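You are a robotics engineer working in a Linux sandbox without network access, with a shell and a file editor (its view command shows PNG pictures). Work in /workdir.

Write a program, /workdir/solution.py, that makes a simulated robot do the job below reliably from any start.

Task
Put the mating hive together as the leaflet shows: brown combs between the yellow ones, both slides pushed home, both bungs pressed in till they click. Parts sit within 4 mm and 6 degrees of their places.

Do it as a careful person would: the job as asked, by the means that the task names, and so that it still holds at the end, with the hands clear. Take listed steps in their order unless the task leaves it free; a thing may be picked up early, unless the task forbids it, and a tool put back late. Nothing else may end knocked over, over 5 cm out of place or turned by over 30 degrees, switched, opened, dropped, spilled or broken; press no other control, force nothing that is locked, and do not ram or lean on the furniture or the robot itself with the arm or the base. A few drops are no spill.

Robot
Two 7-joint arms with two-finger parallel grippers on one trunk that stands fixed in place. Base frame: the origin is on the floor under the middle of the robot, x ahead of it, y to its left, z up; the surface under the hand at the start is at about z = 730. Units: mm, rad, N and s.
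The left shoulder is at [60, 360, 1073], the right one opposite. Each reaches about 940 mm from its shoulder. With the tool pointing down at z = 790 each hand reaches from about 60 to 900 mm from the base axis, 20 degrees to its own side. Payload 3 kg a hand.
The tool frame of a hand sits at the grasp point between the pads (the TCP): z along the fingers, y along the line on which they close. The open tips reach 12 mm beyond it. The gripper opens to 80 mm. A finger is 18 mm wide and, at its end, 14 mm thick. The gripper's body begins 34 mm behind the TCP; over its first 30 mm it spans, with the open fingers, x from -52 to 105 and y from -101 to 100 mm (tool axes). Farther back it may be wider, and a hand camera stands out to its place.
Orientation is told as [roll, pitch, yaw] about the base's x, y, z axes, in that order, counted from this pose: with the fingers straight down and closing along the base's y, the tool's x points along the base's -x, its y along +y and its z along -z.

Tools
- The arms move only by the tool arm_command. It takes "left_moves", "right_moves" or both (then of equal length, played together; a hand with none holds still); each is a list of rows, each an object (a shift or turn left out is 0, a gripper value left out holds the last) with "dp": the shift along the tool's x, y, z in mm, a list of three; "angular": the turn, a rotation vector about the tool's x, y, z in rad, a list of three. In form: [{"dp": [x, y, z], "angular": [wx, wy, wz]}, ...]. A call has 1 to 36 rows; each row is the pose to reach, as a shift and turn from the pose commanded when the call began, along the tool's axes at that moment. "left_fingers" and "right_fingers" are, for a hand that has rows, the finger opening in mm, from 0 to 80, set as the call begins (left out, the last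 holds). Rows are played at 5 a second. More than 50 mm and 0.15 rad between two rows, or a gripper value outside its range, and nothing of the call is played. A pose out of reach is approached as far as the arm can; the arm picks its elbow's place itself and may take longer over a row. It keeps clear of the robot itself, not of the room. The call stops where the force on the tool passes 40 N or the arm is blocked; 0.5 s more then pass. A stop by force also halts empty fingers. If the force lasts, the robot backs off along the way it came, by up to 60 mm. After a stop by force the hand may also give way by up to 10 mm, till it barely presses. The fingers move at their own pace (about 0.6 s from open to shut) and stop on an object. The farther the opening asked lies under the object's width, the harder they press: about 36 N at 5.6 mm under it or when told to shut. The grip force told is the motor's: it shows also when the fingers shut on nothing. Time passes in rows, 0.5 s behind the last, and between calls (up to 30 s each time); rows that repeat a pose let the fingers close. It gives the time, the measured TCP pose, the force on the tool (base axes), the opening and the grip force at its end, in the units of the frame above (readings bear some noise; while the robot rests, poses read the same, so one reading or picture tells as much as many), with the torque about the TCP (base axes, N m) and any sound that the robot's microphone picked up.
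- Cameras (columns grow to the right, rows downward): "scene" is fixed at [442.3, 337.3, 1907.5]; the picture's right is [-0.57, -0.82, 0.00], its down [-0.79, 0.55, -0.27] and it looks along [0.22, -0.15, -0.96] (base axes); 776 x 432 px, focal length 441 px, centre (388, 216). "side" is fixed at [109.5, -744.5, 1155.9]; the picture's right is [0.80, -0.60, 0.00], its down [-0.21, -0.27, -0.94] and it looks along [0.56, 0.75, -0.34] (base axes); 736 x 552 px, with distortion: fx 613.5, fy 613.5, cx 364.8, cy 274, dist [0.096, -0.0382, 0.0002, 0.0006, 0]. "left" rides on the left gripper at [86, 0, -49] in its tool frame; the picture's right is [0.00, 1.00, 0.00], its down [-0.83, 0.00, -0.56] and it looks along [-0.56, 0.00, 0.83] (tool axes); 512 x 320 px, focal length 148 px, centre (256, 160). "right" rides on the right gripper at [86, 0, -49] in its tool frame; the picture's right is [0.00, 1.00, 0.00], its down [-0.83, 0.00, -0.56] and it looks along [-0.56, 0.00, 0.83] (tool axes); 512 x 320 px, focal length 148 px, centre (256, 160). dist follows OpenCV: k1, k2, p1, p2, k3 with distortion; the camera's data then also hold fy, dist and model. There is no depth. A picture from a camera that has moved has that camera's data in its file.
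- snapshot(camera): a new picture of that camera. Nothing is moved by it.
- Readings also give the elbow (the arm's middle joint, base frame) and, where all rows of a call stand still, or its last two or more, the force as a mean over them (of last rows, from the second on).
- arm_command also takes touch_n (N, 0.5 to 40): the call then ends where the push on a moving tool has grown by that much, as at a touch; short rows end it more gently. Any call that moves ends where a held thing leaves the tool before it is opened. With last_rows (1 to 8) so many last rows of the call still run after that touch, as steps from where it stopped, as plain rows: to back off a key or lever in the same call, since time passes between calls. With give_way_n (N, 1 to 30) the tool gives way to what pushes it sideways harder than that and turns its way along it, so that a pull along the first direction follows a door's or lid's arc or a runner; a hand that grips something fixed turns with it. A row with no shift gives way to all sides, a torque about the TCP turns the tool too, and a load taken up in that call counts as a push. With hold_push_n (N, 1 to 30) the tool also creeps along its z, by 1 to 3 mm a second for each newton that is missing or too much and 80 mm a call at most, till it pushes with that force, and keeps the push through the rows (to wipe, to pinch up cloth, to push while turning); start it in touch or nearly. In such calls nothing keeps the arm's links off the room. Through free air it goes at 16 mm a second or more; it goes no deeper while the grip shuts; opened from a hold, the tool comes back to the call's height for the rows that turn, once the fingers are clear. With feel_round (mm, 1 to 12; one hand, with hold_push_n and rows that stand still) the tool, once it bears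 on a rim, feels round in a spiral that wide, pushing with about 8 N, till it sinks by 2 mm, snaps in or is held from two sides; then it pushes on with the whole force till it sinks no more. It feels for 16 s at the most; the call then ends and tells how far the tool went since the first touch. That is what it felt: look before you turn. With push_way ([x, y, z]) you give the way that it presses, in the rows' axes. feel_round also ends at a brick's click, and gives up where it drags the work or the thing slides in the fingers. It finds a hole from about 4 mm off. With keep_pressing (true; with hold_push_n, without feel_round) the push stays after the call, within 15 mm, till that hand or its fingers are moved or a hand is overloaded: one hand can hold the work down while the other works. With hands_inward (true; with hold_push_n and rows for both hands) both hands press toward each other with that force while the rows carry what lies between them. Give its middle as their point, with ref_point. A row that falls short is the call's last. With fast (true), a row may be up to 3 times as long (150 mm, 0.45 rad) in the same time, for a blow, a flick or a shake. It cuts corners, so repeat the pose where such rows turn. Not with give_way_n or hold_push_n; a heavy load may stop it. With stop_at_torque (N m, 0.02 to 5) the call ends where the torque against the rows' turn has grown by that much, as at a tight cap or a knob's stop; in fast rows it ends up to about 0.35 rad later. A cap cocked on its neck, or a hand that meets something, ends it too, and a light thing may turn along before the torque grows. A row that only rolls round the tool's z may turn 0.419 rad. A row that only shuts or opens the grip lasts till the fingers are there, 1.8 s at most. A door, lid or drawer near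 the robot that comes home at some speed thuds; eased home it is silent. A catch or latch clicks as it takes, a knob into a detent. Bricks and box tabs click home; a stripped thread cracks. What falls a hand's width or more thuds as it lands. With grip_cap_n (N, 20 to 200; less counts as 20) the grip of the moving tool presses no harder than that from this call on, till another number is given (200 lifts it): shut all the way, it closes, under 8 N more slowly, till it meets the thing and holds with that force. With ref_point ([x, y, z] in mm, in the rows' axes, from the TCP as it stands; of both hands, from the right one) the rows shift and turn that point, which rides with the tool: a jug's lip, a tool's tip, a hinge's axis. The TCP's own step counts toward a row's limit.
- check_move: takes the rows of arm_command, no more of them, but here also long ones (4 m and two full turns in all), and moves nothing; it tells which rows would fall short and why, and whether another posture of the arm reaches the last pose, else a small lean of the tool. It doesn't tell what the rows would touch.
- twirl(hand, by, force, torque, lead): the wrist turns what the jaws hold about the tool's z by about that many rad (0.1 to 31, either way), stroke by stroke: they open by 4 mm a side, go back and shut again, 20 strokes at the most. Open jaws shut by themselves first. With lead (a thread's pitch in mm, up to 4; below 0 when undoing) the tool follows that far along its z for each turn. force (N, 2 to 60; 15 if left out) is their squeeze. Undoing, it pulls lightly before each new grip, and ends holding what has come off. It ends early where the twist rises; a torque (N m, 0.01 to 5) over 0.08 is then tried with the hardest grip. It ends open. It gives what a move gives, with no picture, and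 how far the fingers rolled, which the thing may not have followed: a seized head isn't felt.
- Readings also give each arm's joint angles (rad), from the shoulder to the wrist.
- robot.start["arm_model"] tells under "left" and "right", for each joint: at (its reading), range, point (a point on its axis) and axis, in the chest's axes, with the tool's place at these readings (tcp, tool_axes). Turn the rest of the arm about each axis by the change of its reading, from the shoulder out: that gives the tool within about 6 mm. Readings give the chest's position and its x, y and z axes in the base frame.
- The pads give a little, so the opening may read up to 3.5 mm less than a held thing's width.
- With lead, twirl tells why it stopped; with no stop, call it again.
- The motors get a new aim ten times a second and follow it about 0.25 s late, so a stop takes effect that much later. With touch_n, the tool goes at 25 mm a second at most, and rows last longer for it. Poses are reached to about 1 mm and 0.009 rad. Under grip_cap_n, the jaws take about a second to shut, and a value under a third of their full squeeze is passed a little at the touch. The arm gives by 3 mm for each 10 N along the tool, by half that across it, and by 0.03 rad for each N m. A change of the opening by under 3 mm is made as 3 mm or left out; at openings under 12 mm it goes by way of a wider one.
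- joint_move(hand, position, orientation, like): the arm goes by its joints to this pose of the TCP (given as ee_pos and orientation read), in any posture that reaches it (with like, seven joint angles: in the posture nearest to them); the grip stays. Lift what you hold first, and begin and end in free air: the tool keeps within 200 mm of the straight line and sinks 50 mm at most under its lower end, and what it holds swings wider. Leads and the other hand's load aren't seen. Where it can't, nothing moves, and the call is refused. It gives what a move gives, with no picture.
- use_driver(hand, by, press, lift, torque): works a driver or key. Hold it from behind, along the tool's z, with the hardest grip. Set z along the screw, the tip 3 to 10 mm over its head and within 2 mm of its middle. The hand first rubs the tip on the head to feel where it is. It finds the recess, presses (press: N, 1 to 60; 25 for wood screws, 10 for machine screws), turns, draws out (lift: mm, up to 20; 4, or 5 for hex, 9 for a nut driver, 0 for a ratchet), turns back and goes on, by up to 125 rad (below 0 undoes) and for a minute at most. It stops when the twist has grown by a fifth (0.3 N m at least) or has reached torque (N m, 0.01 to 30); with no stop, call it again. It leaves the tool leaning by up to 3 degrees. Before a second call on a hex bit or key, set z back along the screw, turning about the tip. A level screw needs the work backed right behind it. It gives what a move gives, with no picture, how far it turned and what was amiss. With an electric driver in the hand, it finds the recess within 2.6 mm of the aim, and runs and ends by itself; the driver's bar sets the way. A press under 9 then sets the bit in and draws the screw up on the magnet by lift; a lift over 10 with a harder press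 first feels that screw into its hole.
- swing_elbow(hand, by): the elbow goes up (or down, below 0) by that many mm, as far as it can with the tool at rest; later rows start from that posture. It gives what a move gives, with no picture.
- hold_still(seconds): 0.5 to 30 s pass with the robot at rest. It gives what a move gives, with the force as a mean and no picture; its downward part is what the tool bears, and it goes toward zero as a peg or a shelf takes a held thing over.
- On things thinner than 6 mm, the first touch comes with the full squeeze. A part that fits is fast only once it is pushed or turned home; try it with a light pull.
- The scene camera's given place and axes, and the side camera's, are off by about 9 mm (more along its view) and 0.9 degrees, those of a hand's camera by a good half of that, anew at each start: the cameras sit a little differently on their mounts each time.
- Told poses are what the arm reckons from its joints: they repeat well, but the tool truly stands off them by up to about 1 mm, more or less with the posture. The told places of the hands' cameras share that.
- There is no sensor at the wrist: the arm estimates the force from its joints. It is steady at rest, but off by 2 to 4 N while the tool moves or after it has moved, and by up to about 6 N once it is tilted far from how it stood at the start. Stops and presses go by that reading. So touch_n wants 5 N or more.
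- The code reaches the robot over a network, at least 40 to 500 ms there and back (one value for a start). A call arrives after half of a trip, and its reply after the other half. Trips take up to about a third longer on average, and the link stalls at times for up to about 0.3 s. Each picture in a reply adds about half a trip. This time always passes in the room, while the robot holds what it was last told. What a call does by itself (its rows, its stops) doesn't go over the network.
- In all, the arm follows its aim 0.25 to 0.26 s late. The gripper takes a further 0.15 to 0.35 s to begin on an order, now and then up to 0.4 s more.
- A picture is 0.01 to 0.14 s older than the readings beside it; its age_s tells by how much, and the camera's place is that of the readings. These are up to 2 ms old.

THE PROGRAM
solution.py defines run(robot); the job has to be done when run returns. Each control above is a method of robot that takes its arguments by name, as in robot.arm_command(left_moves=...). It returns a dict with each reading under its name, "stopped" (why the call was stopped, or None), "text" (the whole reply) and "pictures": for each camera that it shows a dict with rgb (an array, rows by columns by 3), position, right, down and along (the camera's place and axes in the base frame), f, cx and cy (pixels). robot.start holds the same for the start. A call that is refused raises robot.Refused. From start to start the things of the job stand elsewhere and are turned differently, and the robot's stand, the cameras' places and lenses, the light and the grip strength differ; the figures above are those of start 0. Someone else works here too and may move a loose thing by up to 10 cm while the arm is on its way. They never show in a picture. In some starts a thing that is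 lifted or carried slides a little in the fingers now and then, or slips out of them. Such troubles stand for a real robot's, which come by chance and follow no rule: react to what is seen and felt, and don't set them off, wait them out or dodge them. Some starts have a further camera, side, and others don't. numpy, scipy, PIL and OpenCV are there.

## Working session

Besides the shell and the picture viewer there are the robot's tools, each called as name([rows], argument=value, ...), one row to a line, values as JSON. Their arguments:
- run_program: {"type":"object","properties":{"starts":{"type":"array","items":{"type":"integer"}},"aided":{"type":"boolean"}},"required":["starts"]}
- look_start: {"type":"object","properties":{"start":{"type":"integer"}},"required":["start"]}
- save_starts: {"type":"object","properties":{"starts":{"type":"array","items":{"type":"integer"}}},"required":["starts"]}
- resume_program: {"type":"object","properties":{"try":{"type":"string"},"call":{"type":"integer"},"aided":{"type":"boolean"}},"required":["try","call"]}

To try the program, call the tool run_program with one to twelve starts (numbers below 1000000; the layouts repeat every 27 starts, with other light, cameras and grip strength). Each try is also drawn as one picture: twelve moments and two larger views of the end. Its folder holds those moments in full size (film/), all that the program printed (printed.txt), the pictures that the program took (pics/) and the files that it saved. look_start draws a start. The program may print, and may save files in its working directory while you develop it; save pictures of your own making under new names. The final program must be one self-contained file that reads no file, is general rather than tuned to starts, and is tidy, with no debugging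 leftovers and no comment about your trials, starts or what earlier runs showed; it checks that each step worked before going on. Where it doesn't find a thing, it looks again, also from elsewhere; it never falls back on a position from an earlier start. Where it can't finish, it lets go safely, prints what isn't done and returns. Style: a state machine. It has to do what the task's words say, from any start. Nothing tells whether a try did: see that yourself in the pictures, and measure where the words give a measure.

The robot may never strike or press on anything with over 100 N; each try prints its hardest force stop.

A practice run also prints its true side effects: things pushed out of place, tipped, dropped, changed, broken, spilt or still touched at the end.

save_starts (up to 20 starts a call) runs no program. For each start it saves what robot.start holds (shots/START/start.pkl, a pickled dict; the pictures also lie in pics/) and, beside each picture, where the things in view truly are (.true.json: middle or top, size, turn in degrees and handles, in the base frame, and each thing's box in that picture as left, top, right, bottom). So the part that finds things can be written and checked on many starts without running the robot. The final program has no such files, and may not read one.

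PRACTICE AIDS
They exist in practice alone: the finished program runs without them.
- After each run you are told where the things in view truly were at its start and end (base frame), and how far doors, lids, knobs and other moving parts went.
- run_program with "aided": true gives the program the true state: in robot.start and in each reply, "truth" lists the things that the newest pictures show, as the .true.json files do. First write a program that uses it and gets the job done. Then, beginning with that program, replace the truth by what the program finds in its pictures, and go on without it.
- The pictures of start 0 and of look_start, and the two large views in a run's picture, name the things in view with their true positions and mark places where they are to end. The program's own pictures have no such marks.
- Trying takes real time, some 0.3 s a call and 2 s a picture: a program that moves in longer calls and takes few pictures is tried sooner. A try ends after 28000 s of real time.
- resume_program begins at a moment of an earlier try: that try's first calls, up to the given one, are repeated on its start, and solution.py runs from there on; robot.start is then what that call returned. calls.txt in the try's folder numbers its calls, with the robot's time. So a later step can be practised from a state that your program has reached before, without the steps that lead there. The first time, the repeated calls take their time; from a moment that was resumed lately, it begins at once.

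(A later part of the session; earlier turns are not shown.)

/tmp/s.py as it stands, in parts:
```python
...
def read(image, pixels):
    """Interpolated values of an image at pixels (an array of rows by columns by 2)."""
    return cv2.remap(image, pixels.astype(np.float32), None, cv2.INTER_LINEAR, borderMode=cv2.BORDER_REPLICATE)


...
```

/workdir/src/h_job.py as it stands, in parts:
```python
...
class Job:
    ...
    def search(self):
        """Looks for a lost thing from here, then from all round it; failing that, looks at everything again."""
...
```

```bash
cd /workdir && sed -n 1,470p src/f_plan.py
```

```text
# ------------------------------------------------------------------ planning

@dataclass(eq=False)
class Grip:
    """The tool's pose in a thing's frame, the thing's width there, and how wide the fingers come to it.

    A canted grip takes a plate at a slant, and the jaws turn the plate in line as it is lifted."""
    pose: np.ndarray
    width: float
    opening: float
    cost: float
    cant: float = 0.0

    @cached_property
    def taking(self):
        return self.pose @ turn("x", self.cant)

    @cached_property
    def corners(self):
        """The corners of the open hand, in the thing's frame."""
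        return np.vstack([apply(pose, shape.corners) for shape, pose in hand_bodies(self.pose, self.opening)])


Transfer = namedtuple("Transfer", "thing hand grip place track", defaults=[None])
Pull = namedtuple("Pull", "thing hand point press way")
Push = namedtuple("Push", "thing hand poke")
FLIPS = (np.eye(4), HALF_TURN)
HOVER = 70.0
SAG = 8.0  # Room under a carried thing for it to slide into.
TIPS = {"gate": -76, "bung": 17}  # How far out of an attitude of rest a part can be let go, to tip into it.
SLOT_WAYS = {"rack": ((108, 0), [(9, 2)]), "block": ((30, 0), [(20, 14)])}


class Place:
    """Where a thing is to go: a pose on a host (or on the bench), and the way in as shifts from it.

    A plain number stands for a shift outward.  The catches are the stretches on which the thing could snag.
    A thing that is let go leaning tips into the settled pose."""

    def __init__(self, host, pose, way=(10, 0), catches=(), outward=UP, settled=None):
        self.host, self.pose, self.catches = host, pose, catches
        self.settled = pose if settled is None else settled
        self.outward = np.array(outward, float)
        self.way = [self.outward * offset if np.isscalar(offset) else np.array(offset, float) for offset in way]

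    def at(self, offset=(0, 0, 0)):
        return (self.host.pose if self.host else np.eye(4)) @ shift(*offset) @ self.pose

    def miss(self, pose):
        """How far out of this place a thing at that pose is, and how far to the side of the way in."""
        offset = (self.host.pose[:3, :3].T if self.host else np.eye(3)) @ (pose - self.at())[:3, 3]
        return offset @ self.outward, offset - offset @ self.outward * self.outward


def present_place(thing):
    """The place in which a thing stands, for putting it back."""
    if not thing.host:
        return Place(None, thing.pose)
    return Place(thing.host, inverse(thing.host.pose) @ thing.pose, *SLOT_WAYS[thing.host.kind])


def pinch(x, y, tip, yaw, tilt):
    """The tool pose that has the fingers' lowest corner at that height."""
    angle = np.radians(tilt)
    return tool_pose(x, y, tip + 12.6 * np.cos(angle) + 9.5 * abs(np.sin(angle)), yaw, tilt)


def poking(point, way, tool):
    """The pose, turned like tool, at which shut fingertips that come that way touch the point."""
    edge = apply(tool, [9.5 * np.clip(10 * tool[:3, 0] @ way, -1, 1), 0, 12])
    return shift(*(point - edge)) @ tool


def fan(x, y, tip, yaw, width, opening, tilts=(0, 10, 20, 30), cost=0.0):
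    """Grips from above, with the hand tilted either way."""
    return [Grip(pinch(x, y, tip, yaw + side, way * tilt), width, opening, cost + 0.5 * (tilt / 30) ** 2)
            for tilt in tilts for way in (1, -1)[:1 + (tilt > 0)] for side in (0, 180)]


def slanted(x, z, lean, width, opening, cost=0.0, turned=np.eye(4)):
    """The two grips that close along y, with the hand leaning by that angle."""
    return [Grip(turned @ tool_pose(x, 0, z, 0, lean) @ flip, width, opening, cost) for flip in FLIPS]


def round_rim(half, height, width, opening, inset=8, sides=30):
    """Grips on the two faces of a plate, all round its rim."""
    grips = []
    for y, z in set(itertools.product((-1, 0, 1), repeat=2)) - {(0, 0)}:
        depth, spread = (inset, 60) if y and z else (inset - 4, sides)
        anchor = shift(0, y * (half - depth), height / 2 + z * (height / 2 - depth)) @ turn("x", np.degrees(np.arctan2(-y, z)))
        for lean in range(-spread, spread + 1, 15):
            grips += slanted(0, 0, lean, width, opening, abs(lean) / 100, anchor @ turn("z", 90))
    return grips


def canted(grips, *angles):
    return [replace(grip, cost=grip.cost + angle / 30, cant=way * angle) for grip in grips for angle in angles for way in (-1, 1)]


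def by_lugs():
    """Grips on a lug of a frame that lies flat."""
    return [grip for end in (-1, 1) for face in (-1, 1) for lean, out, up in ((20, 64.5, 7.6), (30, 65.5, 8.2), (40, 66.2, 8.3))
            for grip in slanted(0, 0, end * lean, 10, 26, lean / 60,
                                shift(face * up, end * out, 87) @ turn("y", 90 * face) @ turn("z", -90))]


GRIPS = {
    "body": [grip for y in (-62, 62) for x in (-88, -45, 0, 36, 90) for grip in fan(x, y, 88, 0, 14, 36, (0, 15), abs(x) / 200)],
    "floor": [Grip(tool_pose(0, -24.5, 17, 90, tilt), 22.6, 45, (tilt - 22) / 20) for tilt in (22, 27)]
    + fan(0, -20.5, 4, 90, 22.6, 45, (0,), 1.0),
    "gate": [grip for lean in (5, 15, 25, 35, 45, 55, 70, 90, 110)
             for grip in slanted(-18.5, 70 if lean < 30 else 67, lean, 15.2, 34, 0.5 * ((lean - 25) / 30) ** 2)]
    + [replace(grip, pose=turn("y", -90) @ grip.pose) for grip in fan(65.5, 0, 3.5, 90, 17, 34, (0, 12, 24, 34), 2)],
    "grid": fan(0, 0, 82, 90, 3.8, 24),
    "feeder": fan(0, 0, 78, 0, 8, 30, (0, 8, 16, 24)),
    "comb": fan(0, 0, 77, 90, 16, 28, (0, 10, 20, 28, 35)) + fan(0, 0, 83, 90, 16, 22.5, cost=1.0),
    "foundation": fan(0, 0, 85.5, 90, 16, 28, (0, 10, 20, 28, 35)) + fan(0, 0, 85.5, 90, 16, 22.5, cost=1.0),
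    "crown": fan(0, 0, 11.5, 0, 14.6, 40) + fan(0, 0, 11.5, 90, 54, 78, cost=0.2),
    "bung": [grip for yaw in range(0, 180, 30) for grip in fan(0, 0, 10.5, yaw, 33.6, 56, (0, 15, 28))],
    "roof": fan(0, 0, 70, 0, 17.6, 42, (0, 10, 20, 30)),
}
# For a part that has fallen over: further grips, and the attitudes in which it can rest halfway to upright.
RESCUES = {
    "gate": ([grip for x, z, opening in ((0, 58, 76), (0, 64, 68), (5, 28, 70)) for lean in range(-132, 130, 12)
              for grip in slanted(x, z, lean, 59.6, opening, (76 - opening) / 20)]
             + [replace(grip, cost=grip.cost + 1) for grip in round_rim(29.8, 74, 4, 26)], [turn("y", GATE_RESTS[1])]),
    "grid": (round_rim(54, 104, 3.8, 26, 10), [turn("x", 90), turn("x", -90), turn("x", 180)]),
    "feeder": (round_rim(51, 98.4, 46.2, 68, 12) + [grip for way in (-1, 1) for lean in (36, 42, 50)
                                                    for grip in slanted(way * 3, 92, way * lean, 8, 28)],
               [turn("x", 90), turn("x", -90)]),
    "bung": ([grip for yaw in range(0, 360, 30) for lean in (42, 48, 62, 75, 90, 105, 120, 133)
              for grip in slanted(0, 0, lean, 33.6, 56, 0, shift(z=16 if lean < 90 else 7) @ turn("z", yaw)
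                                  @ turn("y", -lean) @ shift(z=3) @ turn("y", lean))]
             + [grip for yaw in range(0, 180, 15) for grip in fan(0, 0, 13, yaw, 33.6, 44, (0, 20), 1.0)], [turn("y", 90)]),
    **dict.fromkeys(FRAMES, (round_rim(50, 92, 15.4, 32) + by_lugs() + fan(0, 0, 87.5, 90, 16, 26, cost=1.0),
                             [turn("x", 82.4), turn("x", -82.4)])),
}
CANTED = {"grid": canted(round_rim(54, 104, 3.8, 32, 11, 45), 20, 32, 44),
          "feeder": canted(round_rim(51, 98.4, 46.2, 78, 11, 45), 20, 28),
          **dict.fromkeys(FRAMES, canted(round_rim(50, 92, 15.4, 46, 11, 45), 20, 30, 40))}
# Where shut fingertips can push a part home, in the axes of its host and from its origin, and at what cost.
POKES = {"floor": [(poking(np.array([x, y, z]), np.array([0, 1, 0]), tool_pose(0, 0, 0, 90 + yaw, tilt) @ flip),
                    abs(x) / 50 + abs(yaw) / 40 + abs(tilt - 28) / 30)
                   for x, y, z in ((0, -30.7, 11), (-50, -7.3, 9), (50, -7.3, 9))
                   for yaw in (0, -20, 20) for tilt in (16, 28, 36) for flip in FLIPS],
         "bung": [(poking(22.4 * UP, -UP, tool_pose(0, 0, 0, yaw, tilt)), abs(tilt) / 40)
                  for yaw in range(0, 360, 30) for tilt in (0, -15, 15, -28, 28)]}


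def gap(one, pose, other, other_pose, limit):
    """The distance between two shapes, or the limit if they are farther apart."""
    relative = inverse(other_pose) @ pose
    if np.linalg.norm(apply(relative, one.middle) - other.middle) > one.radius + other.radius + limit:
        return limit
    least = limit
    for source, target, T in ((one, other, relative), (other, one, inverse(relative))):
        points = apply(T, source.shell)
        points = points[((points > target.low - limit - 4) & (points < target.high + limit + 4)).all(1)]
        if not len(points):
            break
        least = min(least, target.distance(points).min())
    return least


def shape_clear(shape, pose, things, margin):
    return all(gap(shape, pose, thing.shape, thing.pose, margin) >= margin for thing in things)


def bench_clear(shape, pose, margin):
    if apply(pose, shape.corners)[:, 2].min() > TABLE + margin:
        return True
    x, _, z = apply(pose, np.vstack([shape.corners, shape.shell])).T
    return not ((z < TABLE + margin) & (x > Planner.edge - margin - 4)).any()


def hand_clear(hand, tool, opening, things, margin=0.5):
    """Whether the fingers keep that margin from the bench and the things, and the arm a wider one."""
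    for shape, pose in hand_bodies(tool, opening):
        room = margin if shape is FINGER else margin + 2.5
        if not (bench_clear(shape, pose, room) and shape_clear(shape, pose, things, room)):
            return False
    centres, radii = Posture(hand, tool).balls()
    return all((thing.shape.distance(apply(inverse(thing.pose), centres)) > radii + margin).all()
               for thing in things if apply(thing.pose, thing.shape.corners)[:, 2].max() > (centres[:, 2] - radii).min())


def effort(hand, *tools):
    """The worst strain in these poses; infinite if the arm can't take one of them."""
    worst = 0.0
    for tool in tools:
        posture = tool[2, 2] < -0.3 and Posture(hand, tool)
        if not (posture and posture.feasible):
            return np.inf
        worst = max(worst, posture.strain)
    return worst


def winding(hand, start, end):
    """By how many degrees the wrist turns between two poses."""
    return abs(Posture(hand, end).twist - Posture(hand, start).twist)


def above(tool, height):
    """The pose from which a hand comes down to this one; a tilted hand goes the last bit along its fingers."""
    steep = tool[2, 2] > -0.75 or abs(tool[2, 1]) > 0.15
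    return shift(z=height) @ tool @ shift(z=-20 if steep else -7 * (tool[2, 2] > -0.97))


def shaft_clear(hand, tool, opening, things):
    """Whether a hand can come down to this pose."""
    shaft = [tool] + [above(tool, z) for z in (2, 10, 20, 40, HOVER, 110)]
    return all(hand_clear(hand, pose, opening, things) for pose in shaft)


def letting_go(thing, grip, place):
    """The opening at which a hand lets go."""
    return grip.width + 4 if thing.kind in FRAMES and place.host else grip.opening


def family(thing, things):
    """A thing with all that it carries."""
    return [thing] + [member for guest in things if guest.host is thing for member in family(guest, things)]


def without(things, *unwanted):
    return [thing for thing in things if thing not in unwanted]


class Planner:
    """Finds ways to move one thing, with all that it carries, among the others."""

    edge = -np.inf  # The x of the bench's near edge, as the survey has found it.

    def __init__(self, thing, things, fallen=False, pose=None):
        grips, attitudes = RESCUES[thing.kind] if fallen else ([], [])
        self.thing, self.grips, self.tip = thing, GRIPS[thing.kind] + grips, TIPS.get(thing.kind, 0) * fallen
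        self.attitudes = attitudes + [turn("y", GATE_RESTS[0] if thing.kind == "gate" else 0)]
        self.pose, self.things, self.members = thing.pose if pose is None else pose, things, family(thing, things)
        self.others, self.canted = without(things, *self.members), CANTED.get(thing.kind, []) * (fallen and not thing.host)

    def copies(self, pose):
        """The thing and its guests as they would stand with the thing at that pose."""
        moved, copies = pose @ inverse(self.thing.pose), {}
        for member in self.members:
            copies[member] = Thing(member.kind, moved @ member.pose, host=copies.get(member.host))
        return list(copies.values())

    def options(self, poses, among=None):
        """The hands and grips whose arm can hold the thing in all these poses, easiest first."""
        if among is None:
            among = [(1.5 * self.thing.failed_grips.count((hand, grip)), hand, grip) for hand in HANDS for grip in self.grips]
        lowest = min(poses, key=lambda pose: pose[2, 3])[2]
        rated = [(max(cost, grip.cost + effort(hand, *(pose @ grip.pose for pose in poses))), hand, grip)
                 for cost, hand, grip in among if (grip.corners @ lowest[:3]).min() + lowest[3] > TABLE]
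        return sorted((option for option in rated if option[0] < np.inf), key=lambda option: option[0])

    def takes(self, pose, among=None):
        return self.options([pose, shift(z=HOVER) @ pose], among)

    @cached_property
    def holds(self):
        """The hands and grips whose arm can reach the thing where it is."""
        tools, failed = [(grip, self.pose @ grip.taking) for grip in self.canted], self.thing.failed_grips
        rated = [(grip.cost + effort(hand, tool, above(tool, HOVER)) + 1.5 * failed.count((hand, grip)), hand, grip)
                 for grip, tool in tools for hand in HANDS if tool[2, 2] < -0.3]
        return self.takes(self.pose) + [option for option in rated if option[0] < np.inf]

    def puts(self, place, among=None):
        return self.options([place.at(offset) for offset in place.way], among)

    def can_take(self, hand, grip, pose):
        return shaft_clear(hand, pose @ grip.taking, grip.opening, self.others + self.copies(pose))

    def can_put(self, hand, grip, place):
        end = place.at(place.way[-1])
        shares = () if place.settled is place.pose else (0.2, 0.4, 0.6)
        falling = [Thing(self.thing.kind, between(place.pose, place.settled, share)) for share in shares]
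        if self.thing.kind == "gate" and place.host and place.host.kind == "body" and (grip.pose @ CAMERA)[0, 3] > 0:
            return False  # The wall would hide the gate from the hand's camera.
        return (shaft_clear(hand, end @ grip.pose, letting_go(self.thing, grip, place), self.others + self.copies(end) + falling)
                and all(hand_clear(hand, place.at(offset) @ grip.pose, grip.width, self.others) for offset in place.way))

    def way_free(self, place):
        """Whether the thing itself has room on its way in."""
        hive = place.host and (place.host.host or place.host)
        strangers = without(self.others, *family(hive, self.others)) if hive else self.others
        return all(shape_clear(member.shape, member.pose, strangers, 3 if place.host else 14)
                   for offset in place.way for member in self.copies(place.at(offset)))

    def beginnings(self):
        """The hands and grips that can take the thing from where it is."""
        return (option for option in self.holds if self.can_take(*option[1:], self.pose))

    def endings(self, places):
        """The hands and grips that can put the thing in one of these places."""
        found, options = set(), [(*option, place) for place in filter(self.way_free, places) for option in self.puts(place)]
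        for cost, hand, grip, place in sorted(options, key=lambda option: option[0]):
            if (hand, grip) not in found and self.can_put(hand, grip, place):
                found.add((hand, grip))
                yield cost, hand, grip

    def direct(self, places):
        """The easiest transfer with one grip to any of these places, or None."""
        can_take = lru_cache(None)(partial(self.can_take, pose=self.pose))
        options = [(cost + winding(hand, self.pose @ grip.pose, place.at() @ grip.pose) / 300, hand, grip, place)
                   for place in places if self.way_free(place) for cost, hand, grip in self.puts(place, self.holds)]
        for _, hand, grip, place in sorted(options, key=lambda option: option[0]):
            if can_take(hand, grip) and self.can_put(hand, grip, place):
                return Transfer(self.thing, hand, grip, place)
        return None

    def spots(self):
        """Groups of places in which the thing could be set down, the handiest first."""
        rests = [resting(self.thing.kind, attitude) for attitude in self.attitudes]
        if self.thing.kind == "grid":
            return ([Place(block, slot @ flip @ rest, *SLOT_WAYS["block"]) for rest in rests for flip in FLIPS]
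                    for block in self.others if block.kind == "block" for slot in BLOCK_SLOTS)
        spots = sorted(itertools.product(range(590, 760, 30), range(-320, 321, 40)),
                       key=lambda spot: np.hypot(3 * (spot[0] - 600), spot[1]))
        rests = [turn("z", yaw) @ rest for rest in rests for yaw in range(0, 360, 30)]
        return ([Place(None, on_table(x, y, 0) @ rest) for rest in rests
                 if x + apply(rest, self.thing.shape.corners)[:, 0].min() > self.edge + 30] for x, y in spots[:60])

    def arrivals(self, place):
        """A place of rest, and if there is one, the place from which the thing tips into it."""
        if not self.tip or place.pose[2, 0] > 0.5:
            return [place]
        tip, corners = turn("y", self.tip), self.thing.shape.corners
        pivot = corners[apply(place.pose @ tip, corners)[:, 2].argmin()]
        return [place, Place(None, place.pose @ about(pivot, tip), settled=place.pose)]

    def rests(self, places, beginnings=None):
        """Free places, in reach of one of these beginnings, from which one grip takes the thing to one of these places."""
        endings = list(self.endings(places[:24]))
        for group in self.spots() if endings else ():
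            rated = []
            for place in group:
                in_reach = beginnings is None or any(self.puts(arrival, beginnings) for arrival in self.arrivals(place))
                if in_reach and (place.host or self.way_free(place)):
                    options = self.takes(place.at(), endings)[:12]
                    costs = (cost for cost, *option in options if self.can_take(*option, place.at()))
                    rated.append((next(costs, np.inf), place))
            yield from (place for cost, place in sorted(rated, key=lambda pair: pair[0]) if cost < 1.8)

    def relay(self, places):
        """A transfer to a place from which the thing can be taken on, or None."""
        beginnings = list(self.beginnings())
        rests = itertools.islice(self.rests(places, beginnings), 60 if beginnings else 0)
        for place in itertools.chain.from_iterable(map(self.arrivals, rests)):
            for _, hand, grip in self.puts(place, beginnings)[:6]:
                if self.can_put(hand, grip, place):
                    return Transfer(self.thing, hand, grip, place)
        return None

    def push(self, place):
        """The easiest way to push the thing home in that place, or None."""
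        seat = place.host.pose @ shift(*place.pose[:3, 3])
        start = shift(*(max(place.miss(self.thing.pose)[0], 0) + 9) * place.host.pose[:3, :3] @ place.outward) @ seat
        rated = [(cost + effort(hand, seat @ poke, above(start @ poke, 45)), hand, poke)
                 for hand in HANDS for poke, cost in POKES[self.thing.kind]]
        for cost, hand, poke in sorted(rated, key=lambda option: option[0]):
            if (cost < np.inf and shaft_clear(hand, start @ poke, 0, self.others + [self.thing])
                    and hand_clear(hand, seat @ poke, 0, self.others)):
                return Push(self.thing, hand, inverse(place.host.pose) @ seat @ poke)
        return None

    def find(self, places):
        """The next move that brings the thing toward one of these places, or None."""
        if self.thing.kind == "roof":
            return self.direct(places) or self.relay(places) or Slider(self.thing, self.things).draw_in(places)
        return self.direct(places) or self.relay(places) or self.recover(self.pose, self.stages(places))

    def stages(self, places):
        """For a fallen thing, lists of places: from those of each, one grip takes it to those of the one before."""
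        stages = [places]
        if self.thing.kind in RESCUES:
            rescuer = Planner(self.thing, self.things, True)
            stages.append([place for rest in itertools.islice(self.rests(places), 36) for place in rescuer.arrivals(rest)])
            while self.thing.kind == "grid" and len(stages) < 4:
                stages.append(list(rescuer.rests(stages[-1])))
        return stages

    def recover(self, pose, stages):
        """A transfer by one of the further grips from that pose to as early a stage as can be, or None."""
        if len(stages) < 2 or not stages[1]:
            return None
        rescuer = Planner(self.thing, self.things, True, pose)
        if self.thing.kind == "grid":
            return next(filter(None, map(rescuer.direct, stages)), None)
        return rescuer.direct(stages[1]) or rescuer.relay(stages[1])

    def slide(self, places):
        return Slider(self.thing, self.things).fetch(places)

    def make_room(self, places, attempt):
        """A transfer that takes a loose neighbour out of the way, if that attempt then succeeds, or None."""
        things, middle = self.things, self.thing.middle
        for other in sorted(self.others, key=lambda other: np.linalg.norm(other.middle - middle))[:5]:
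            built_in = other.host and other.host.kind in ("body", "crown")
            if other.kind in PARTS and not built_in:
                mover = Planner(other, things)
                move = mover.direct([place for group in mover.spots() for place in group[::2]
                                     if np.linalg.norm(place.at()[:3, 3] - middle) > 130 + other.shape.radius][:120])
                if move and attempt(Planner(self.thing, without(things, other) + mover.copies(move.place.at())), places):
                    return move
        return None


class Lanes:
    """The ways on which an outline can be slid among other things, over a grid of stands: x, y and yaw."""

    def __init__(self, here, outline, others, *axes):
        grid = np.stack(np.meshgrid(*axes, indexing="ij"), -1)
        self.here, self.nodes, self.room = here, grid.reshape(-1, 3), self._room(grid, outline, others)
        toll = 1 + (np.maximum(24 - self.room, 0) / 6) ** 3 + np.maximum(self.nodes[:, 0] - 890, 0) / 15
        index, links = np.arange(len(self.nodes)).reshape(grid.shape[:3]), []
        for step in list(itertools.product((-1, 0, 1), repeat=3))[:13]:
            a, b = index.ravel(), np.roll(index, step, (0, 1, 2)).ravel()
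            near = (abs(self.nodes[a, :2] - self.nodes[b, :2]) <= 10.1).all(1) & (abs(step[2]) < len(axes[2]))
            links.append(np.c_[a, b, np.linalg.norm(step) * (toll[a] + toll[b]) / 2][near])
        a, b, length = np.vstack(links).T
        start = np.argmin(np.hypot(*(self.nodes[:, :2] - here[:2]).T) + abs(wrap(self.nodes[:, 2] - here[2])))
        graph = csr_matrix((length, (a.astype(int), b.astype(int))), shape=(len(toll), len(toll)))
        self.cost, self.previous = dijkstra(graph, False, start, return_predecessors=True)

    @staticmethod
    def _room(grid, outline, others):
        """For each stand, the distance between the outline and the nearest other thing."""
        def cells(points):
            return np.clip((points[..., :2] - (400, -800)) / 2, 0, 799).round().astype(np.int32)

        free = np.ones((800, 800), np.uint8)
        for thing in others:
            cv2.fillConvexPoly(free, cv2.convexHull(cells(apply(thing.pose, thing.shape.corners))), 0)
        distance = 2 * (cv2.distanceTransform(free, cv2.DIST_L2, 5) - cv2.distanceTransform(1 - free, cv2.DIST_L2, 5))
        room = np.zeros(grid.shape[:3])
        for k, yaw in enumerate(grid[0, 0, :, 2]):
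            where = cells(grid[:, :, k, None, :2] + apply(turn("z", yaw), outline)[:, :2])
            room[:, :, k] = distance[where[..., 1], where[..., 0]].min(-1)
        return room.ravel()

    def trail(self, node):
        """The nodes from the start to that one."""
        nodes = [node]
        while self.previous[nodes[-1]] >= 0:
            nodes.append(self.previous[nodes[-1]])
        return nodes[::-1]

    def path(self, node):
        stands = np.vstack([self.here, self.nodes[self.trail(node)[1:] or [node]]])
        stands[:, 2] = np.unwrap(stands[:, 2], period=360)
        for _ in range(3):
            stands[1:-1] = (stands[:-2] + stands[1:-1] + stands[2:]) / 3
        return [on_table(*stand) for stand in stands]


def towed(thing, point, way):
    """The poses through which a thing slides when that point of it is moved along the way; a heavy one swings round."""
    poses, count = [thing.pose], int(np.linalg.norm(way) / 18) + 1
    for k in range(count):
        pivot = point + way * k / count
        arm = (pivot - apply(poses[-1], thing.shape.middle)) * [1, 1, 0] * (thing.kind == "roof")
        angle = np.cross(arm, way / count)[2] / (arm @ arm + 0.6 * thing.shape.radius ** 2)
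        poses.append(shift(*way / count) @ about(pivot, turn("z", np.degrees(angle))) @ poses[-1])
    return poses


class Slider(Planner):
```

```bash
cd /workdir && sed -n 470,686p src/f_plan.py; ls runs/051_start296/state | sort -n | tail -4; tail -22 runs/051_start296/log.txt | cut -c1-170
```

```text
class Slider(Planner):
    """Finds ways to press on a thing that can't be gripped where it lies, and to slide it to where it can."""

    def top(self, offset):
        """The point on top of the thing, over that offset from its middle."""
        sky = apply(self.pose, self.thing.shape.middle + offset) + 300 * UP
        return sky - self.thing.shape.cast(apply(inverse(self.pose), sky), -self.pose[2:3, :3])[0][0] * UP

    def is_free(self, poses, margin):
        """Whether the thing keeps that margin on the way, or gets no nearer to those that it is close to."""
        for other in self.others:
            gaps = [gap(self.thing.shape, pose, other.shape, other.pose, margin) for pose in poses]
            if min(gaps) < gaps[0] - 1.5:
                return False
        return True

    def press(self, point, way):
        """The easiest way to go that way with shut fingertips on that point, or None."""
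        presses = [pinch(*point + 10 * UP, yaw, tilt) for yaw in range(0, 360, 15) for tilt in (0, 12, -12, 24, -24, 36, -36, 45)]
        rated = [(effort(hand, press, shift(z=HOVER) @ press, shift(*way) @ press) + 1 + press[2, 2], hand, press)
                 for hand in HANDS for press in presses]
        for cost, hand, press in sorted(rated, key=lambda option: option[0])[:90]:
            tools = (shift(*way * share - 10 * UP) @ press for share in np.linspace(0, 1, int(np.linalg.norm(way) / 18) + 2))
            if (cost < 1.5 and shaft_clear(hand, press, 0, self.others + self.members)
                    and all(hand_clear(hand, tool, 0, self.others) for tool in tools)):
                return Pull(self.thing, hand, point, press, way)
        return None

    def draw_in(self, places):
        """A slide along its ridge that brings the roof within reach of a grip, else as near as it can, or None."""
        ways = [(length / 20 + abs(along) / 60, self.top([along, 0, 0]), apply(turn("z", heading), [length, 0, 0]))
                for along in (0, -70, 70, -120, 120) for heading in range(105, 256, 25) for length in range(20, 161, 20)]
        nearest, best = self.thing.middle[0] - 25, None
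        for _, point, way in sorted(ways, key=lambda way: way[0]) if any(self.endings(places)) and not self.thing.host else ():
            *_, end = poses = towed(self.thing, point, way)
            pull = shape_clear(self.thing.shape, end, self.others, 12) and self.is_free(poses, 12) and self.press(point, way)
            if pull and all(Planner(self.thing, self.things, pose=shift(x=x) @ end).direct(places) for x in (0, 15)):
                return pull
            if pull and end[0, 3] < nearest:
                nearest, best = end[0, 3], pull
        return best

    def fetch(self, places):
        """The first leg of a slide that brings a fallen part to where it can be set up again, or None."""
        thing, stages = self.thing, self.stages(places)
        point = self.top([0, 0, 41 * (thing.kind in FRAMES)])  # A frame is pressed on its top bar.
        if thing.host or thing.kind == "bung" or not (stages[1:] and stages[1] and TABLE < point[2] < TABLE + 75):
            return None
        here, flat = thing.middle * [1, 1, 0], laid_flat(thing, self.pose)
        lanes = Lanes(here, apply(flat, thing.shape.edge_points) - here, self.others,
                      self.edge + 24 + np.arange(0, 400, 10), np.arange(-600, 601, 10), [0])
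        row, column = (lanes.nodes[:, :2] - lanes.nodes[0, :2]).round().T
        spaced = (row % 30 == 0) & (column % 30 == 0) & (lanes.room > 10) & (np.linalg.norm(lanes.nodes - here, axis=1) > 15)
        goals = [node for node in np.argsort(lanes.cost) if spaced[node]
                 and (np.minimum(np.maximum.accumulate(rooms := lanes.room[lanes.trail(node)]), 3) < rooms + 2).all()]
        inland = [node for node in goals if row[node] > 30 and thing.kind != "grid"]
        for goal in inland[:8] + [node for node in goals if row[node] == 0][:10] + inland[8:80:4]:
            if all(self.recover(shift(*lanes.nodes[goal] - here + (x, 0, 0)) @ flat, stages) for x in (0, 4)):
                ways = [pose[:3, 3] * [1, 1, 0] - here for pose in lanes.path(goal)[:1:-1]]
                legs = (self.press(point, way) for way in ways[::2] if self.is_free(towed(thing, point, way), 4))
                if pull := next(filter(None, legs), None):
                    return pull
        return None


def route(hand, start, end, opening, things, load=None):
    """A path up from start, across and down to end that is clear, for a load (in the tool's frame) too."""
    def free(tool):
        sagged = load and shift(z=-SAG) @ tool @ load.pose
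        return ((load is None or shape_clear(load.shape, sagged, things, 8) and bench_clear(load.shape, sagged, 5))
                and Posture(hand, tool).stretch < FULL_STRETCH + 2 and hand_clear(hand, tool, opening, things, 8))

    level = max(start[2, 3], end[2, 3])
    for rise in range(0, 260, 20):
        ends = [within_reach(hand, shift(z=level + rise - pose[2, 3]) @ pose) for pose in (start, end)]
        line = [ends[0]] + sweep(hand, *ends)
        for bulge in (0, 45, 90)[:1 + 2 * (len(line) > 6)]:
            path = [shift(x=-bulge * np.sin(np.pi * k / (len(line) - 1))) @ tool for k, tool in enumerate(line)]
            if all(free(path[k]) for k in np.argsort(np.arange(len(path)) * 0.618 % 1)):
                return path + [end]
    return None


def awkwardness(x, y, yaw, step):
    """How badly the body stands for that step.  The slides need room in front of it, the rest wants it near."""
    depth = x - (815 if step.kind in ("floor", "gate") else 730)
    return (depth / 45) ** 2 + ((y + 15) / 60) ** 2 + (wrap(yaw + 90) / 20) ** 2


class Stands(Lanes):
    """Where on the bench the body can be slid to, and by which way."""

    def __init__(self, body, things):
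        self.body, self.planner = body, Planner(body, things)
        outline = np.vstack([apply(member.pose, member.shape.edge_points[::3]) for member in self.planner.copies(np.eye(4))])
        outline = outline[(outline[:, 2] < 20) & ((abs(outline[:, :2]) > (135, 68)).any(1))]
        super().__init__(np.r_[body.pose[:2, 3], yaw_of(body.pose)], outline, self.planner.others,
                         np.arange(700, 1001, 10), np.arange(-260, 201, 10), np.arange(-180, 180, 5))
        self.allowed = (self.room > 9) & (self.cost > 0) & (abs(self.nodes[:, 2] + 90) <= 20)

    def carries(self, part):
        """Whether a part has fallen onto the body."""
        return part not in self.planner.members and (abs(apply(inverse(self.body.pose), part.middle)[:2]) < (136, 69)).all()

    def suits(self, node, step, part, direct):
        """Whether the step can be done with the body there, or a little off that stand."""
        for slack in ((3, 0, 0), (-3, 3, 0), (-3, -3, 0)):
            copies = self.planner.copies(on_table(*self.nodes[node] + slack))
            things = self.planner.others + copies
            if any(copy.kind == "floor" and not Planner(copy, things).push(leaflet()[0].places(copies[0])[0]) for copy in copies):
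                return False
            mover, places = Planner(part, things), step.places(next(copy for copy in copies if copy.kind == step.host))
            if part not in self.planner.members and not (mover.direct(places) if direct else mover.find(places)):
                return False
        return True

    def better(self, step, part, gain=-np.inf):
        """The first drag toward a stand that suits the step and is by that gain less awkward, or None."""
        rating = awkwardness(*self.nodes.T, step)
        goals = np.flatnonzero(self.allowed & (rating < awkwardness(*self.here, step) - gain) & (not self.carries(part)))
        goals = goals[np.argsort((rating + self.cost / 40 + np.maximum(20 - self.room, 0) / 10)[goals])]
        goal = next(itertools.chain((node for node in goals[:900] if self.suits(node, step, part, True)),
                                    (node for node in goals[:900:23] if self.suits(node, step, part, False))), None)
        return None if goal is None else self._drag(self.path(goal))

    def aside(self, step, part):
        """The first drag toward a stand that leaves a fallen part more room and still serves the step, or None."""
        distance, present = (np.hypot(*(stands[..., :2] - part.middle[:2]).T) for stands in (self.nodes, self.here))
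        goals = np.flatnonzero(self.allowed & (distance > present + 40) & (present < 300) & (not self.carries(part)))
        for goal in goals[np.argsort((self.cost / 8 - distance)[goals])][:1500:15]:
            copies = self.planner.copies(on_table(*self.nodes[goal]))
            places = step.places(next(copy for copy in copies if copy.kind == step.host))
            if any(Planner(part, self.planner.others + copies).endings(places[:4])) and (drag := self._drag(self.path(goal))):
                return drag
        return None

    def _drag(self, path):
        """The grip that takes the body farthest along the path."""
        planner, rated = self.planner, []
        for _, hand, grip in planner.takes(path[0]):
            strains = list(itertools.takewhile(lambda strain: strain < 1.3, (effort(hand, pose @ grip.pose) for pose in path)))
            if len(strains) > 1:
                count = len(strains)
                rated.append((grip.cost + max(strains) - count - 3 * (count == len(path)), count, hand, grip))
        for _, count, hand, grip in sorted(rated, key=lambda option: option[0]):
            if (planner.can_take(hand, grip, path[0]) and planner.can_take(hand, grip, path[count - 1])
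                    and all(hand_clear(hand, pose @ grip.pose, grip.width, planner.others, 5) for pose in path[:count:2])):
                return Transfer(self.body, hand, grip, Place(None, path[count - 1]), path[1:count])
        return None


# ---------------------------------------------------------------- the leaflet

class Step:
    """One part's place in the hive, and how far the work on it has come."""

    def __init__(self, name, kind, seat, way, *catches, host="body", outward=UP):
        self.name, self.kind, self.seat, self.way, self.catches = name, kind, seat, way, catches
        self.host, self.outward = host, outward
        self.thing, self.done, self.clicked = None, False, False
        self.plans = self.pushes = self.setbacks = 0

    def places(self, host):
        turns = {"floor": (0,), "gate": (0,), "bung": range(0, 360, 30)}.get(self.kind, (0, 180))
        return [Place(host, self.seat @ turn("z", angle), self.way, self.catches, self.outward) for angle in turns]

    def place(self):
        """The place that the step's part is nearest to."""
        return min(self.places(self.thing.host), key=lambda place: apart(place.at(), self.thing.pose)[1])

    def misses(self):
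        """How far the part is out of its place, to the side of it, and turned from it."""
        if not (self.thing and self.thing.host and self.thing.host.kind == self.host):
            return np.inf, np.inf, np.inf
        place, pose = self.place(), self.thing.pose
        out, aside = place.miss(pose)
        return out, np.linalg.norm(aside), lean_of(pose) if self.kind == "bung" else apart(place.at(), pose)[1]

    def claim(self, thing, host):
        """Takes a dropped part as this step's if it has fallen into the step's place."""
        misses = [(np.linalg.norm(place.miss(thing.pose)[1]), abs(place.miss(thing.pose)[0]), apart(place.at(), thing.pose)[1])
                  for place in self.places(host)]
        if thing.kind == self.kind and any(aside < 5 and out < 9 and angle < 16 for aside, out, angle in misses):
            self.thing, thing.host, thing.rests = thing, host, False
            self.done = self.seated()

    def entered(self):
        """Whether the part only wants a push."""
        out, aside, angle = self.misses()
        return self.kind in POKES and out < self.catches[-1][0] + 3 and aside < 5 and angle < 12

    def accept(self):
        """Notes the step as done.  All but the crown board is held in place more exactly than it can be measured."""
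        self.done = True
        if self.kind != "crown":
            self.thing.pose = self.place().at()

    def seated(self, slack=0.0):
        """Whether the part is in its place; a bung must have clicked, or be right down after the hardest pushes."""
        out, aside, angle = self.misses()
        if self.kind == "bung":
            return (self.clicked or self.pushes > 2 and out < 1.2) and max(abs(out), aside) < 5
        return (-4 < out - slack < (1.8 if self.kind == "floor" else 3.0) and angle < 5.5
                and aside - slack < {"crown": 2.2, "grid": 5.0}.get(self.kind, 3.3))


def leaflet():
    return ([Step("floor slide", "floor", shift(0, -69, 8.7), [(0, -134, 25), 134, 70, 14], (128, 119), outward=(0, -1, 0)),
             Step("entrance slide", "gate", shift(-139, 0, 16.5), [(-10, 0, 66), 62, 0], (53, 47)),
             Step("queen grid", "grid", shift(GROOVE, 0, 17), [120, 0], (94, 87)),
             Step("feeder", "feeder", shift(95.5, 0, 17), [120, 0], (108, 90))]
            + [Step(f"brown comb {k}", "comb", shift(NOTCHES[k], 0, 29), [108, 0], (14, 2)) for k in (2, 1, 3)]
            + [Step("yellow frame by the grid", "foundation", shift(NOTCHES[4], 0, 29), [108, 7.5], (14, 8)),
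               Step("yellow frame by the entrance", "foundation", shift(NOTCHES[0], 0, 29), [108, 11.5], (14, 12)),
               Step("crown board", "crown", shift(0, 0, 125), [20, 0], (3, 2))]
            + [Step(f"bung {k + 1}", "bung", shift(x, 0, 0), [22, 0], (7, 5), host="crown") for k, x in enumerate(HOLES)]
            + [Step("roof", "roof", shift(0, 0, 111.5), [52, 0], (22, 17), (14, 9))])
300.pkl
309.pkl
335.pkl
336.pkl
   miss floor out 0.0 aside 0.0 deg 0.0 True
   miss gate out -0.0 aside 0.0 deg 0.0 True
   miss grid out 0.0 aside 0.0 deg 0.0 True
   miss feeder out 0.0 aside 0.0 deg 0.0 True
   miss comb out 0.0 aside 0.0 deg 0.0 True
   miss comb out 0.0 aside 0.0 deg 0.0 True
   miss comb out 0.0 aside 0.0 deg 0.0 True
   miss foundation out 0.0 aside 0.0 deg 0.0 True
   miss foundation out 0.0 aside 0.0 deg 0.0 True
CHOOSE [crown board] #335 648s cpu103
PLAN [crown board] #335 648s cpu103
crown board: no way to do it
RECOVER [crown board] #335 648s cpu154
   TRUE [('crown', [912.0, 312.0, 743.0], -104.0, 0)]
CHOOSE [crown board] #336 648s cpu154
PLAN [crown board] #336 648s cpu154
crown board: no way to do it
FINISH [crown board] #336 648s cpu206
Not done: crown board
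Not done: bung 1
Not done: bung 2
Not done: roof
```

View /workdir/runs/051_start296/film.png

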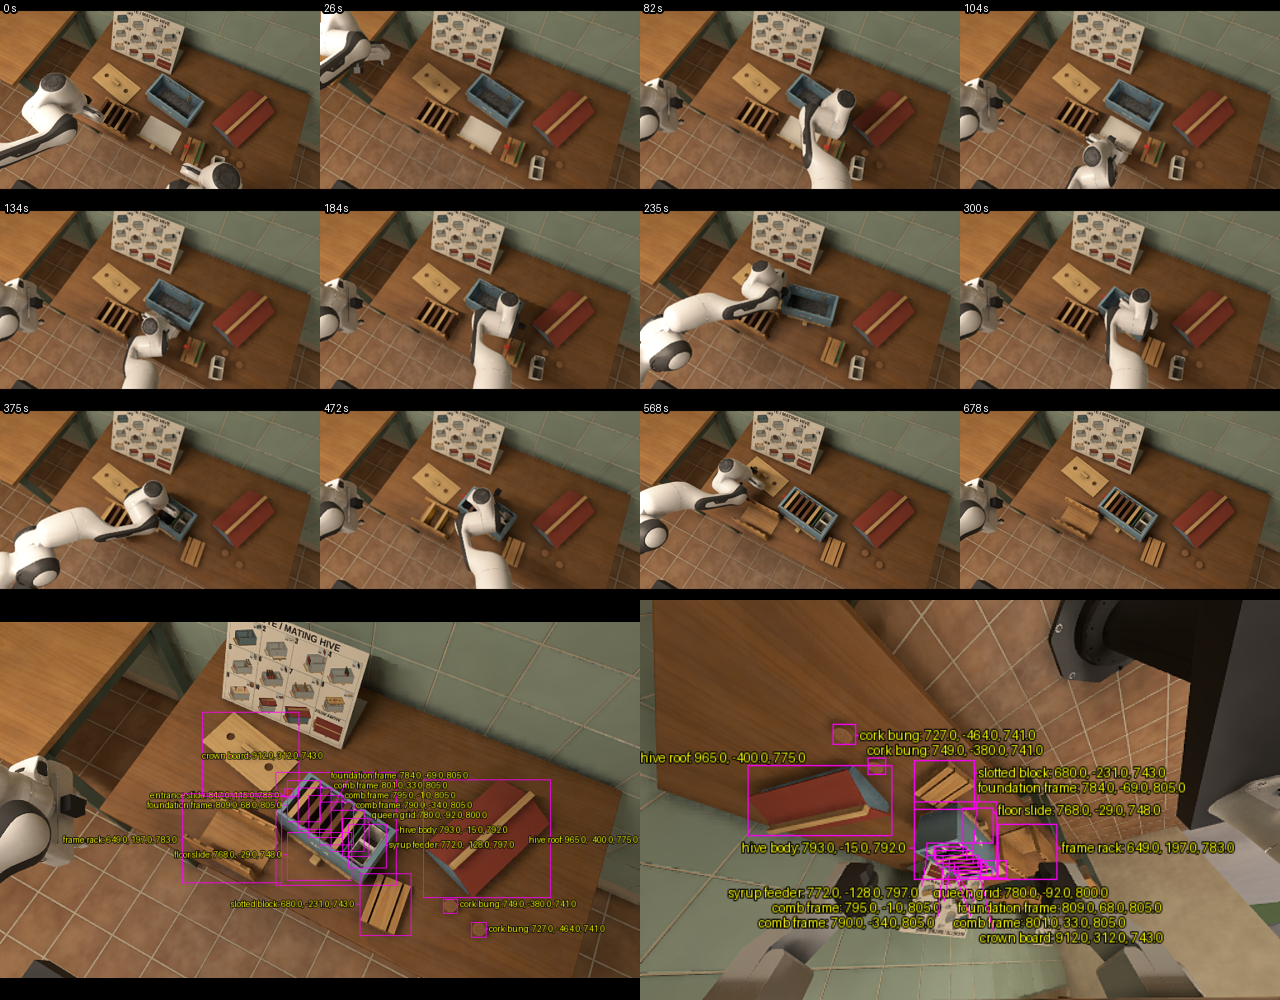

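```bash
cd /workdir && cat dev/tp; ls dev; cat dev/t_plan*.py | head -80
```

```text
#!/bin/bash
export OMP_NUM_THREADS=1 OPENBLAS_NUM_THREADS=1; cd /workdir; L=${1:-"list(range(27))"}
python dev/t_plan.py "$L[::2]" > /tmp/a & python dev/t_plan.py "$L[1::2]" > /tmp/b; wait; cat /tmp/a /tmp/b | sort -n
base0.py
cal.py
cal2.py
calruns.pkl
cases.py
cases2.py
col.py
col2.py
dbg.py
dbg2.py
dims.py
drops.py
e1.py
e2.py
e3.py
e4.py
ed.py
env.py
episodes.pkl
episodes.py
fitdims.py
good.pkl
hist.py
leaf.pkl
leaf.py
lg
lib.py
m1.py
p1.py
p2.py
p3.py
p4.py
p5.py
par
refine.py
rel.py
sd
show.py
slips.py
sm
sv.py
t_all.py
t_body.py
t_bung.py
t_crown.py
t_e.py
t_find.py
t_flat.py
t_fr.py
t_held.py
t_held2.py
t_held3.py
t_hunt.py
t_job.py
t_kind.py
t_none.py
t_open.py
t_pl.py
t_plan.py
t_pres.py
t_resc.py
t_st.py
t_sv.py
t_tries.py
t_watch.py
t_watch2.py
t_why.py
tf
th
tj
tk
top.py
tp
tr
x1.py
x2.py
x3.py
x4.py
x5.py
x6.py
x7.py
x8.py
x9.py
xb.py
exec(open('/workdir/dev/lib.py').read())
def tilt(T): return round(np.degrees(np.arccos(min(-T[2,2],1)))*np.sign(-T[2,0]+1e-9))
def world(s):
    th=truth(s);K={t.kind:t for t in th}
    for t in th:
        if t.kind in('comb','foundation'):t.host=K['rack']
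        elif t.kind=='grid' or (t.kind=='gate' and lean_of(t.pose)<6):t.host=K['block']
        elif t.kind!='gate':t.pose[2,3]=TABLE
        elif lean_of(t.pose)>60:t.pose[2,3]+=TABLE-apply(t.pose,t.shape.corners)[:,2].min()
    if os.path.exists('/workdir/dev/leaf.pkl'):
        L=pickle.load(open('/workdir/dev/leaf.pkl','rb'))[s];th.append(Thing('leaflet',L if 890<L[0,3]<1010 and s!=23 else on_table(950,400,-90)))
    return th,K
def simulate(s,noise=0):
    th,K=world(s);out=[];t0=time.time();B=K['body'];slow=0
    J=Job.__new__(Job);J.bench=Bench();J.bench.things=th;J.steps=leaflet();put=J.bench.relocate;J.step=J.steps[0];J.arms=type('A',(),dict(reply=dict(clock=0)));state=State.CHOOSE
    for k in range(70):
        if state is State.CHOOSE:J.step=J.next_step()
        st=J.step
        if st is None:break
        t1=time.time()
        try:state=J.plan()
        except Trouble:
            out.append('FAIL-'+st.kind);break
        slow=max(slow,time.time()-t1)
        if state is State.CHOOSE:continue
        tr=J.move;t=tr.thing;state=State.PLAN
        if isinstance(tr,Push):
            T=t.host.pose@tr.poke;ef=effort(tr.hand,T)
            (t.kind=='floor' or ef>.5) and out.append('P%s%d%s'%(tr.hand[0],tilt(T),'' if ef<.5 else '~%.1f'%ef));t.pose=st.place().at();st.done=True;state=State.CHOOSE
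        elif isinstance(tr,Pull):
            al=apply(inverse(t.pose),tr.point)[0];t.pose=towed(t,tr.point,tr.way)[-1];out.append('pull%d@%d(%d,%d)'%(tilt(tr.press),al,*tr.way[:2]))
        elif tr.track:
            out.append('B[%s]%s(%d,%d,%d)'%(st.kind[:2],tr.hand[0],*tr.place.pose[:2,3],yaw_of(tr.place.pose)));put(B,tr.place.pose)
        elif tr.place.settled is not tr.place.pose:out.append('flip%s'%tr.hand[0]);t.pose=tr.place.settled;t.host=None
        elif not tr.place.host:out.append('relay[%s]%s(%d,%d)'%(t.kind[:2],tr.hand[0],*tr.place.pose[:2,3]));t.pose=tr.place.pose;t.host=None
        else:
            a=t.pose@tr.grip.pose;b=tr.place.at(tr.place.way[0])@tr.grip.pose;e=tr.place.at(tr.place.way[-1])@tr.grip.pose
            r=route(tr.hand,a,b,tr.grip.width,without(th,t),Thing(t.kind,inverse(tr.grip.pose)));ef=effort(tr.hand,a,b,e)
            (st.kind in('gate','roof') or ef>.5 or not r) and out.append('%s%s%d%s%s'%(st.kind[:2],tr.hand[0].upper(),tilt(e),'' if ef<.5 else '~%.1f'%ef,'' if r else 'NOROUTE'))
            put(t,tr.place.at(tr.place.way[-1] if t.kind=='floor' else 0*UP));t.host=tr.place.host;st.thing=t;st.done=t.kind not in POKES;state=State.CHOOSE
    print(s,' '.join(out),'%ds/%d'%(time.time()-t0,slow),flush=True)
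if len(sys.argv)>1:
    for s in eval(sys.argv[1]):simulate(s)
```

```bash
cd /workdir && cat > /tmp/mv.py <<'E'
import glob,re
import numpy as np
for f in sorted(glob.glob('runs/0*/log.txt')):
    L=open(f).read().splitlines()
    last={}
    for i,l in enumerate(L):
        m=re.match(r'\s+plan (?:PULL )?(\w+) \w+ \(([-\d.]+) ([-\d.]+) ([-\d.]+) y([-\d.]+)',l)
        if m: last[m[1]]=np.array([float(m[k]) for k in (2,3,4,5)])
        if "isn't where it was" in l and i and not any('left the tool' in x for x in L[max(0,i-30):i]):
            k=re.search(r'the (\w+) isn',l)[1]
            st=[x for x in L[:i] if re.match('[A-Z]{4,} \[',x)][-1].split()[0]
            for x in L[i:i+60]:
                m=re.match(r'\s+found (\w+) \(([-\d.]+) ([-\d.]+) ([-\d.]+) y([-\d.]+)',x)
                if m and m[1]==k and k in last:
                    p=np.array([float(m[j]) for j in (2,3,4,5)]);d=p-last[k]
                    if 25<np.hypot(*d[:2])<130 and abs(d[2])<3 and st in('GRIP','APPROACH','PULL'):print(f[5:-8],st,k,last[k][:2].round(),'->',p[:2].round(),'d',d[:2].round(),'%.0f'%np.hypot(*d[:2]),'r %.0f -> %.0f'%(np.hypot(*last[k][:2]),np.hypot(*p[:2])))
                    break
E
python /tmp/mv.py
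```

```text
019_start0 GRIP crown [794. 406.] -> [805. 471.] d [11. 64.] 65 r 892 -> 932
019_start16 GRIP crown [810. 401.] -> [872. 337.] d [ 62. -64.] 89 r 904 -> 935
028_start56 GRIP bung [ 606. -466.] -> [ 657. -445.] d [52. 21.] 56 r 764 -> 793
028_start61 APPROACH body [851. 117.] -> [868.  64.] d [ 17. -52.] 55 r 859 -> 870
030_start16 APPROACH crown [810. 400.] -> [855. 325.] d [ 45. -76.] 88 r 904 -> 914
030_start19 GRIP bung [ 590. -316.] -> [ 638. -278.] d [48. 38.] 62 r 669 -> 696
030_start4 APPROACH floor [586.  63.] -> [572. 118.] d [-13.  54.] 56 r 589 -> 584
031_start20 GRIP bung [ 756. -395.] -> [ 816. -363.] d [60. 32.] 68 r 853 -> 893
032_start74 GRIP floor [568.  14.] -> [568.  84.] d [-0. 69.] 69 r 568 -> 574
032_start85 GRIP bung [ 574. -317.] -> [ 538. -387.] d [-35. -70.] 78 r 655 -> 663
033_start116 GRIP floor [575. -95.] -> [603.  -1.] d [28. 94.] 98 r 583 -> 603
037_start126 APPROACH gate [ 635. -177.] -> [ 686. -157.] d [50. 21.] 55 r 660 -> 703
037_start127 GRIP bung [ 590. -316.] -> [ 628. -382.] d [ 38. -66.] 76 r 669 -> 735
040_start120 APPROACH body [ 828. -103.] -> [ 897. -122.] d [ 69. -18.] 72 r 834 -> 905
043_start192 APPROACH crown [819. 366.] -> [793. 308.] d [-26. -58.] 63 r 897 -> 851
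043_start203 GRIP floor [573. 105.] -> [547. 166.] d [-26.  61.] 66 r 582 -> 571
043_start207 PULL roof [ 946. -356.] -> [ 922. -403.] d [-23. -47.] 52 r 1010 -> 1006
044_start228 GRIP floor [583. -44.] -> [557.   7.] d [-26.  51.] 57 r 584 -> 557
045_start242 APPROACH body [876. -32.] -> [893. -95.] d [ 18. -62.] 65 r 877 -> 898
045_start245 APPROACH body [832.  85.] -> [813.  -3.] d [-19. -88.] 90 r 836 -> 813
046_start254 APPROACH body [852.  41.] -> [838. -30.] d [-15. -72.] 73 r 853 -> 838
046_start258 APPROACH floor [578. -20.] -> [560.   1.] d [-18.  22.] 28 r 579 -> 560
048_start271 APPROACH roof [ 840. -310.] -> [ 828. -362.] d [-13. -51.] 53 r 896 -> 903
048_start273 APPROACH crown [818. 367.] -> [858. 451.] d [40. 84.] 93 r 897 -> 970
048_start277 APPROACH body [851. 117.] -> [902. 110.] d [52. -7.] 52 r 859 -> 909
048_start281 GRIP roof [ 931. -300.] -> [1000. -318.] d [ 69. -18.] 71 r 978 -> 1049
049_start288 GRIP gate [ 634. -177.] -> [658. -60.] d [ 24. 117.] 119 r 658 -> 661
049_start291 PULL roof [ 924. -347.] -> [ 894. -391.] d [-30. -44.] 53 r 987 -> 976
051_start294 GRIP floor [602. -11.] -> [560.  58.] d [-41.  69.] 80 r 602 -> 563
051_start295 PULL roof [ 937. -386.] -> [ 917. -337.] d [-20.  50.] 54 r 1014 -> 977
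051_start296 GRIP crown [848. 333.] -> [912. 312.] d [ 65. -21.] 68 r 911 -> 964
051_start303 APPROACH bung [ 657. -485.] -> [ 675. -388.] d [18. 97.] 99 r 817 -> 778/tmp/mv.py:11: SyntaxWarning: invalid escape sequence '\['
  st=[x for x in L[:i] if re.match('[A-Z]{4,} \[',x)][-1].split()[0]
```

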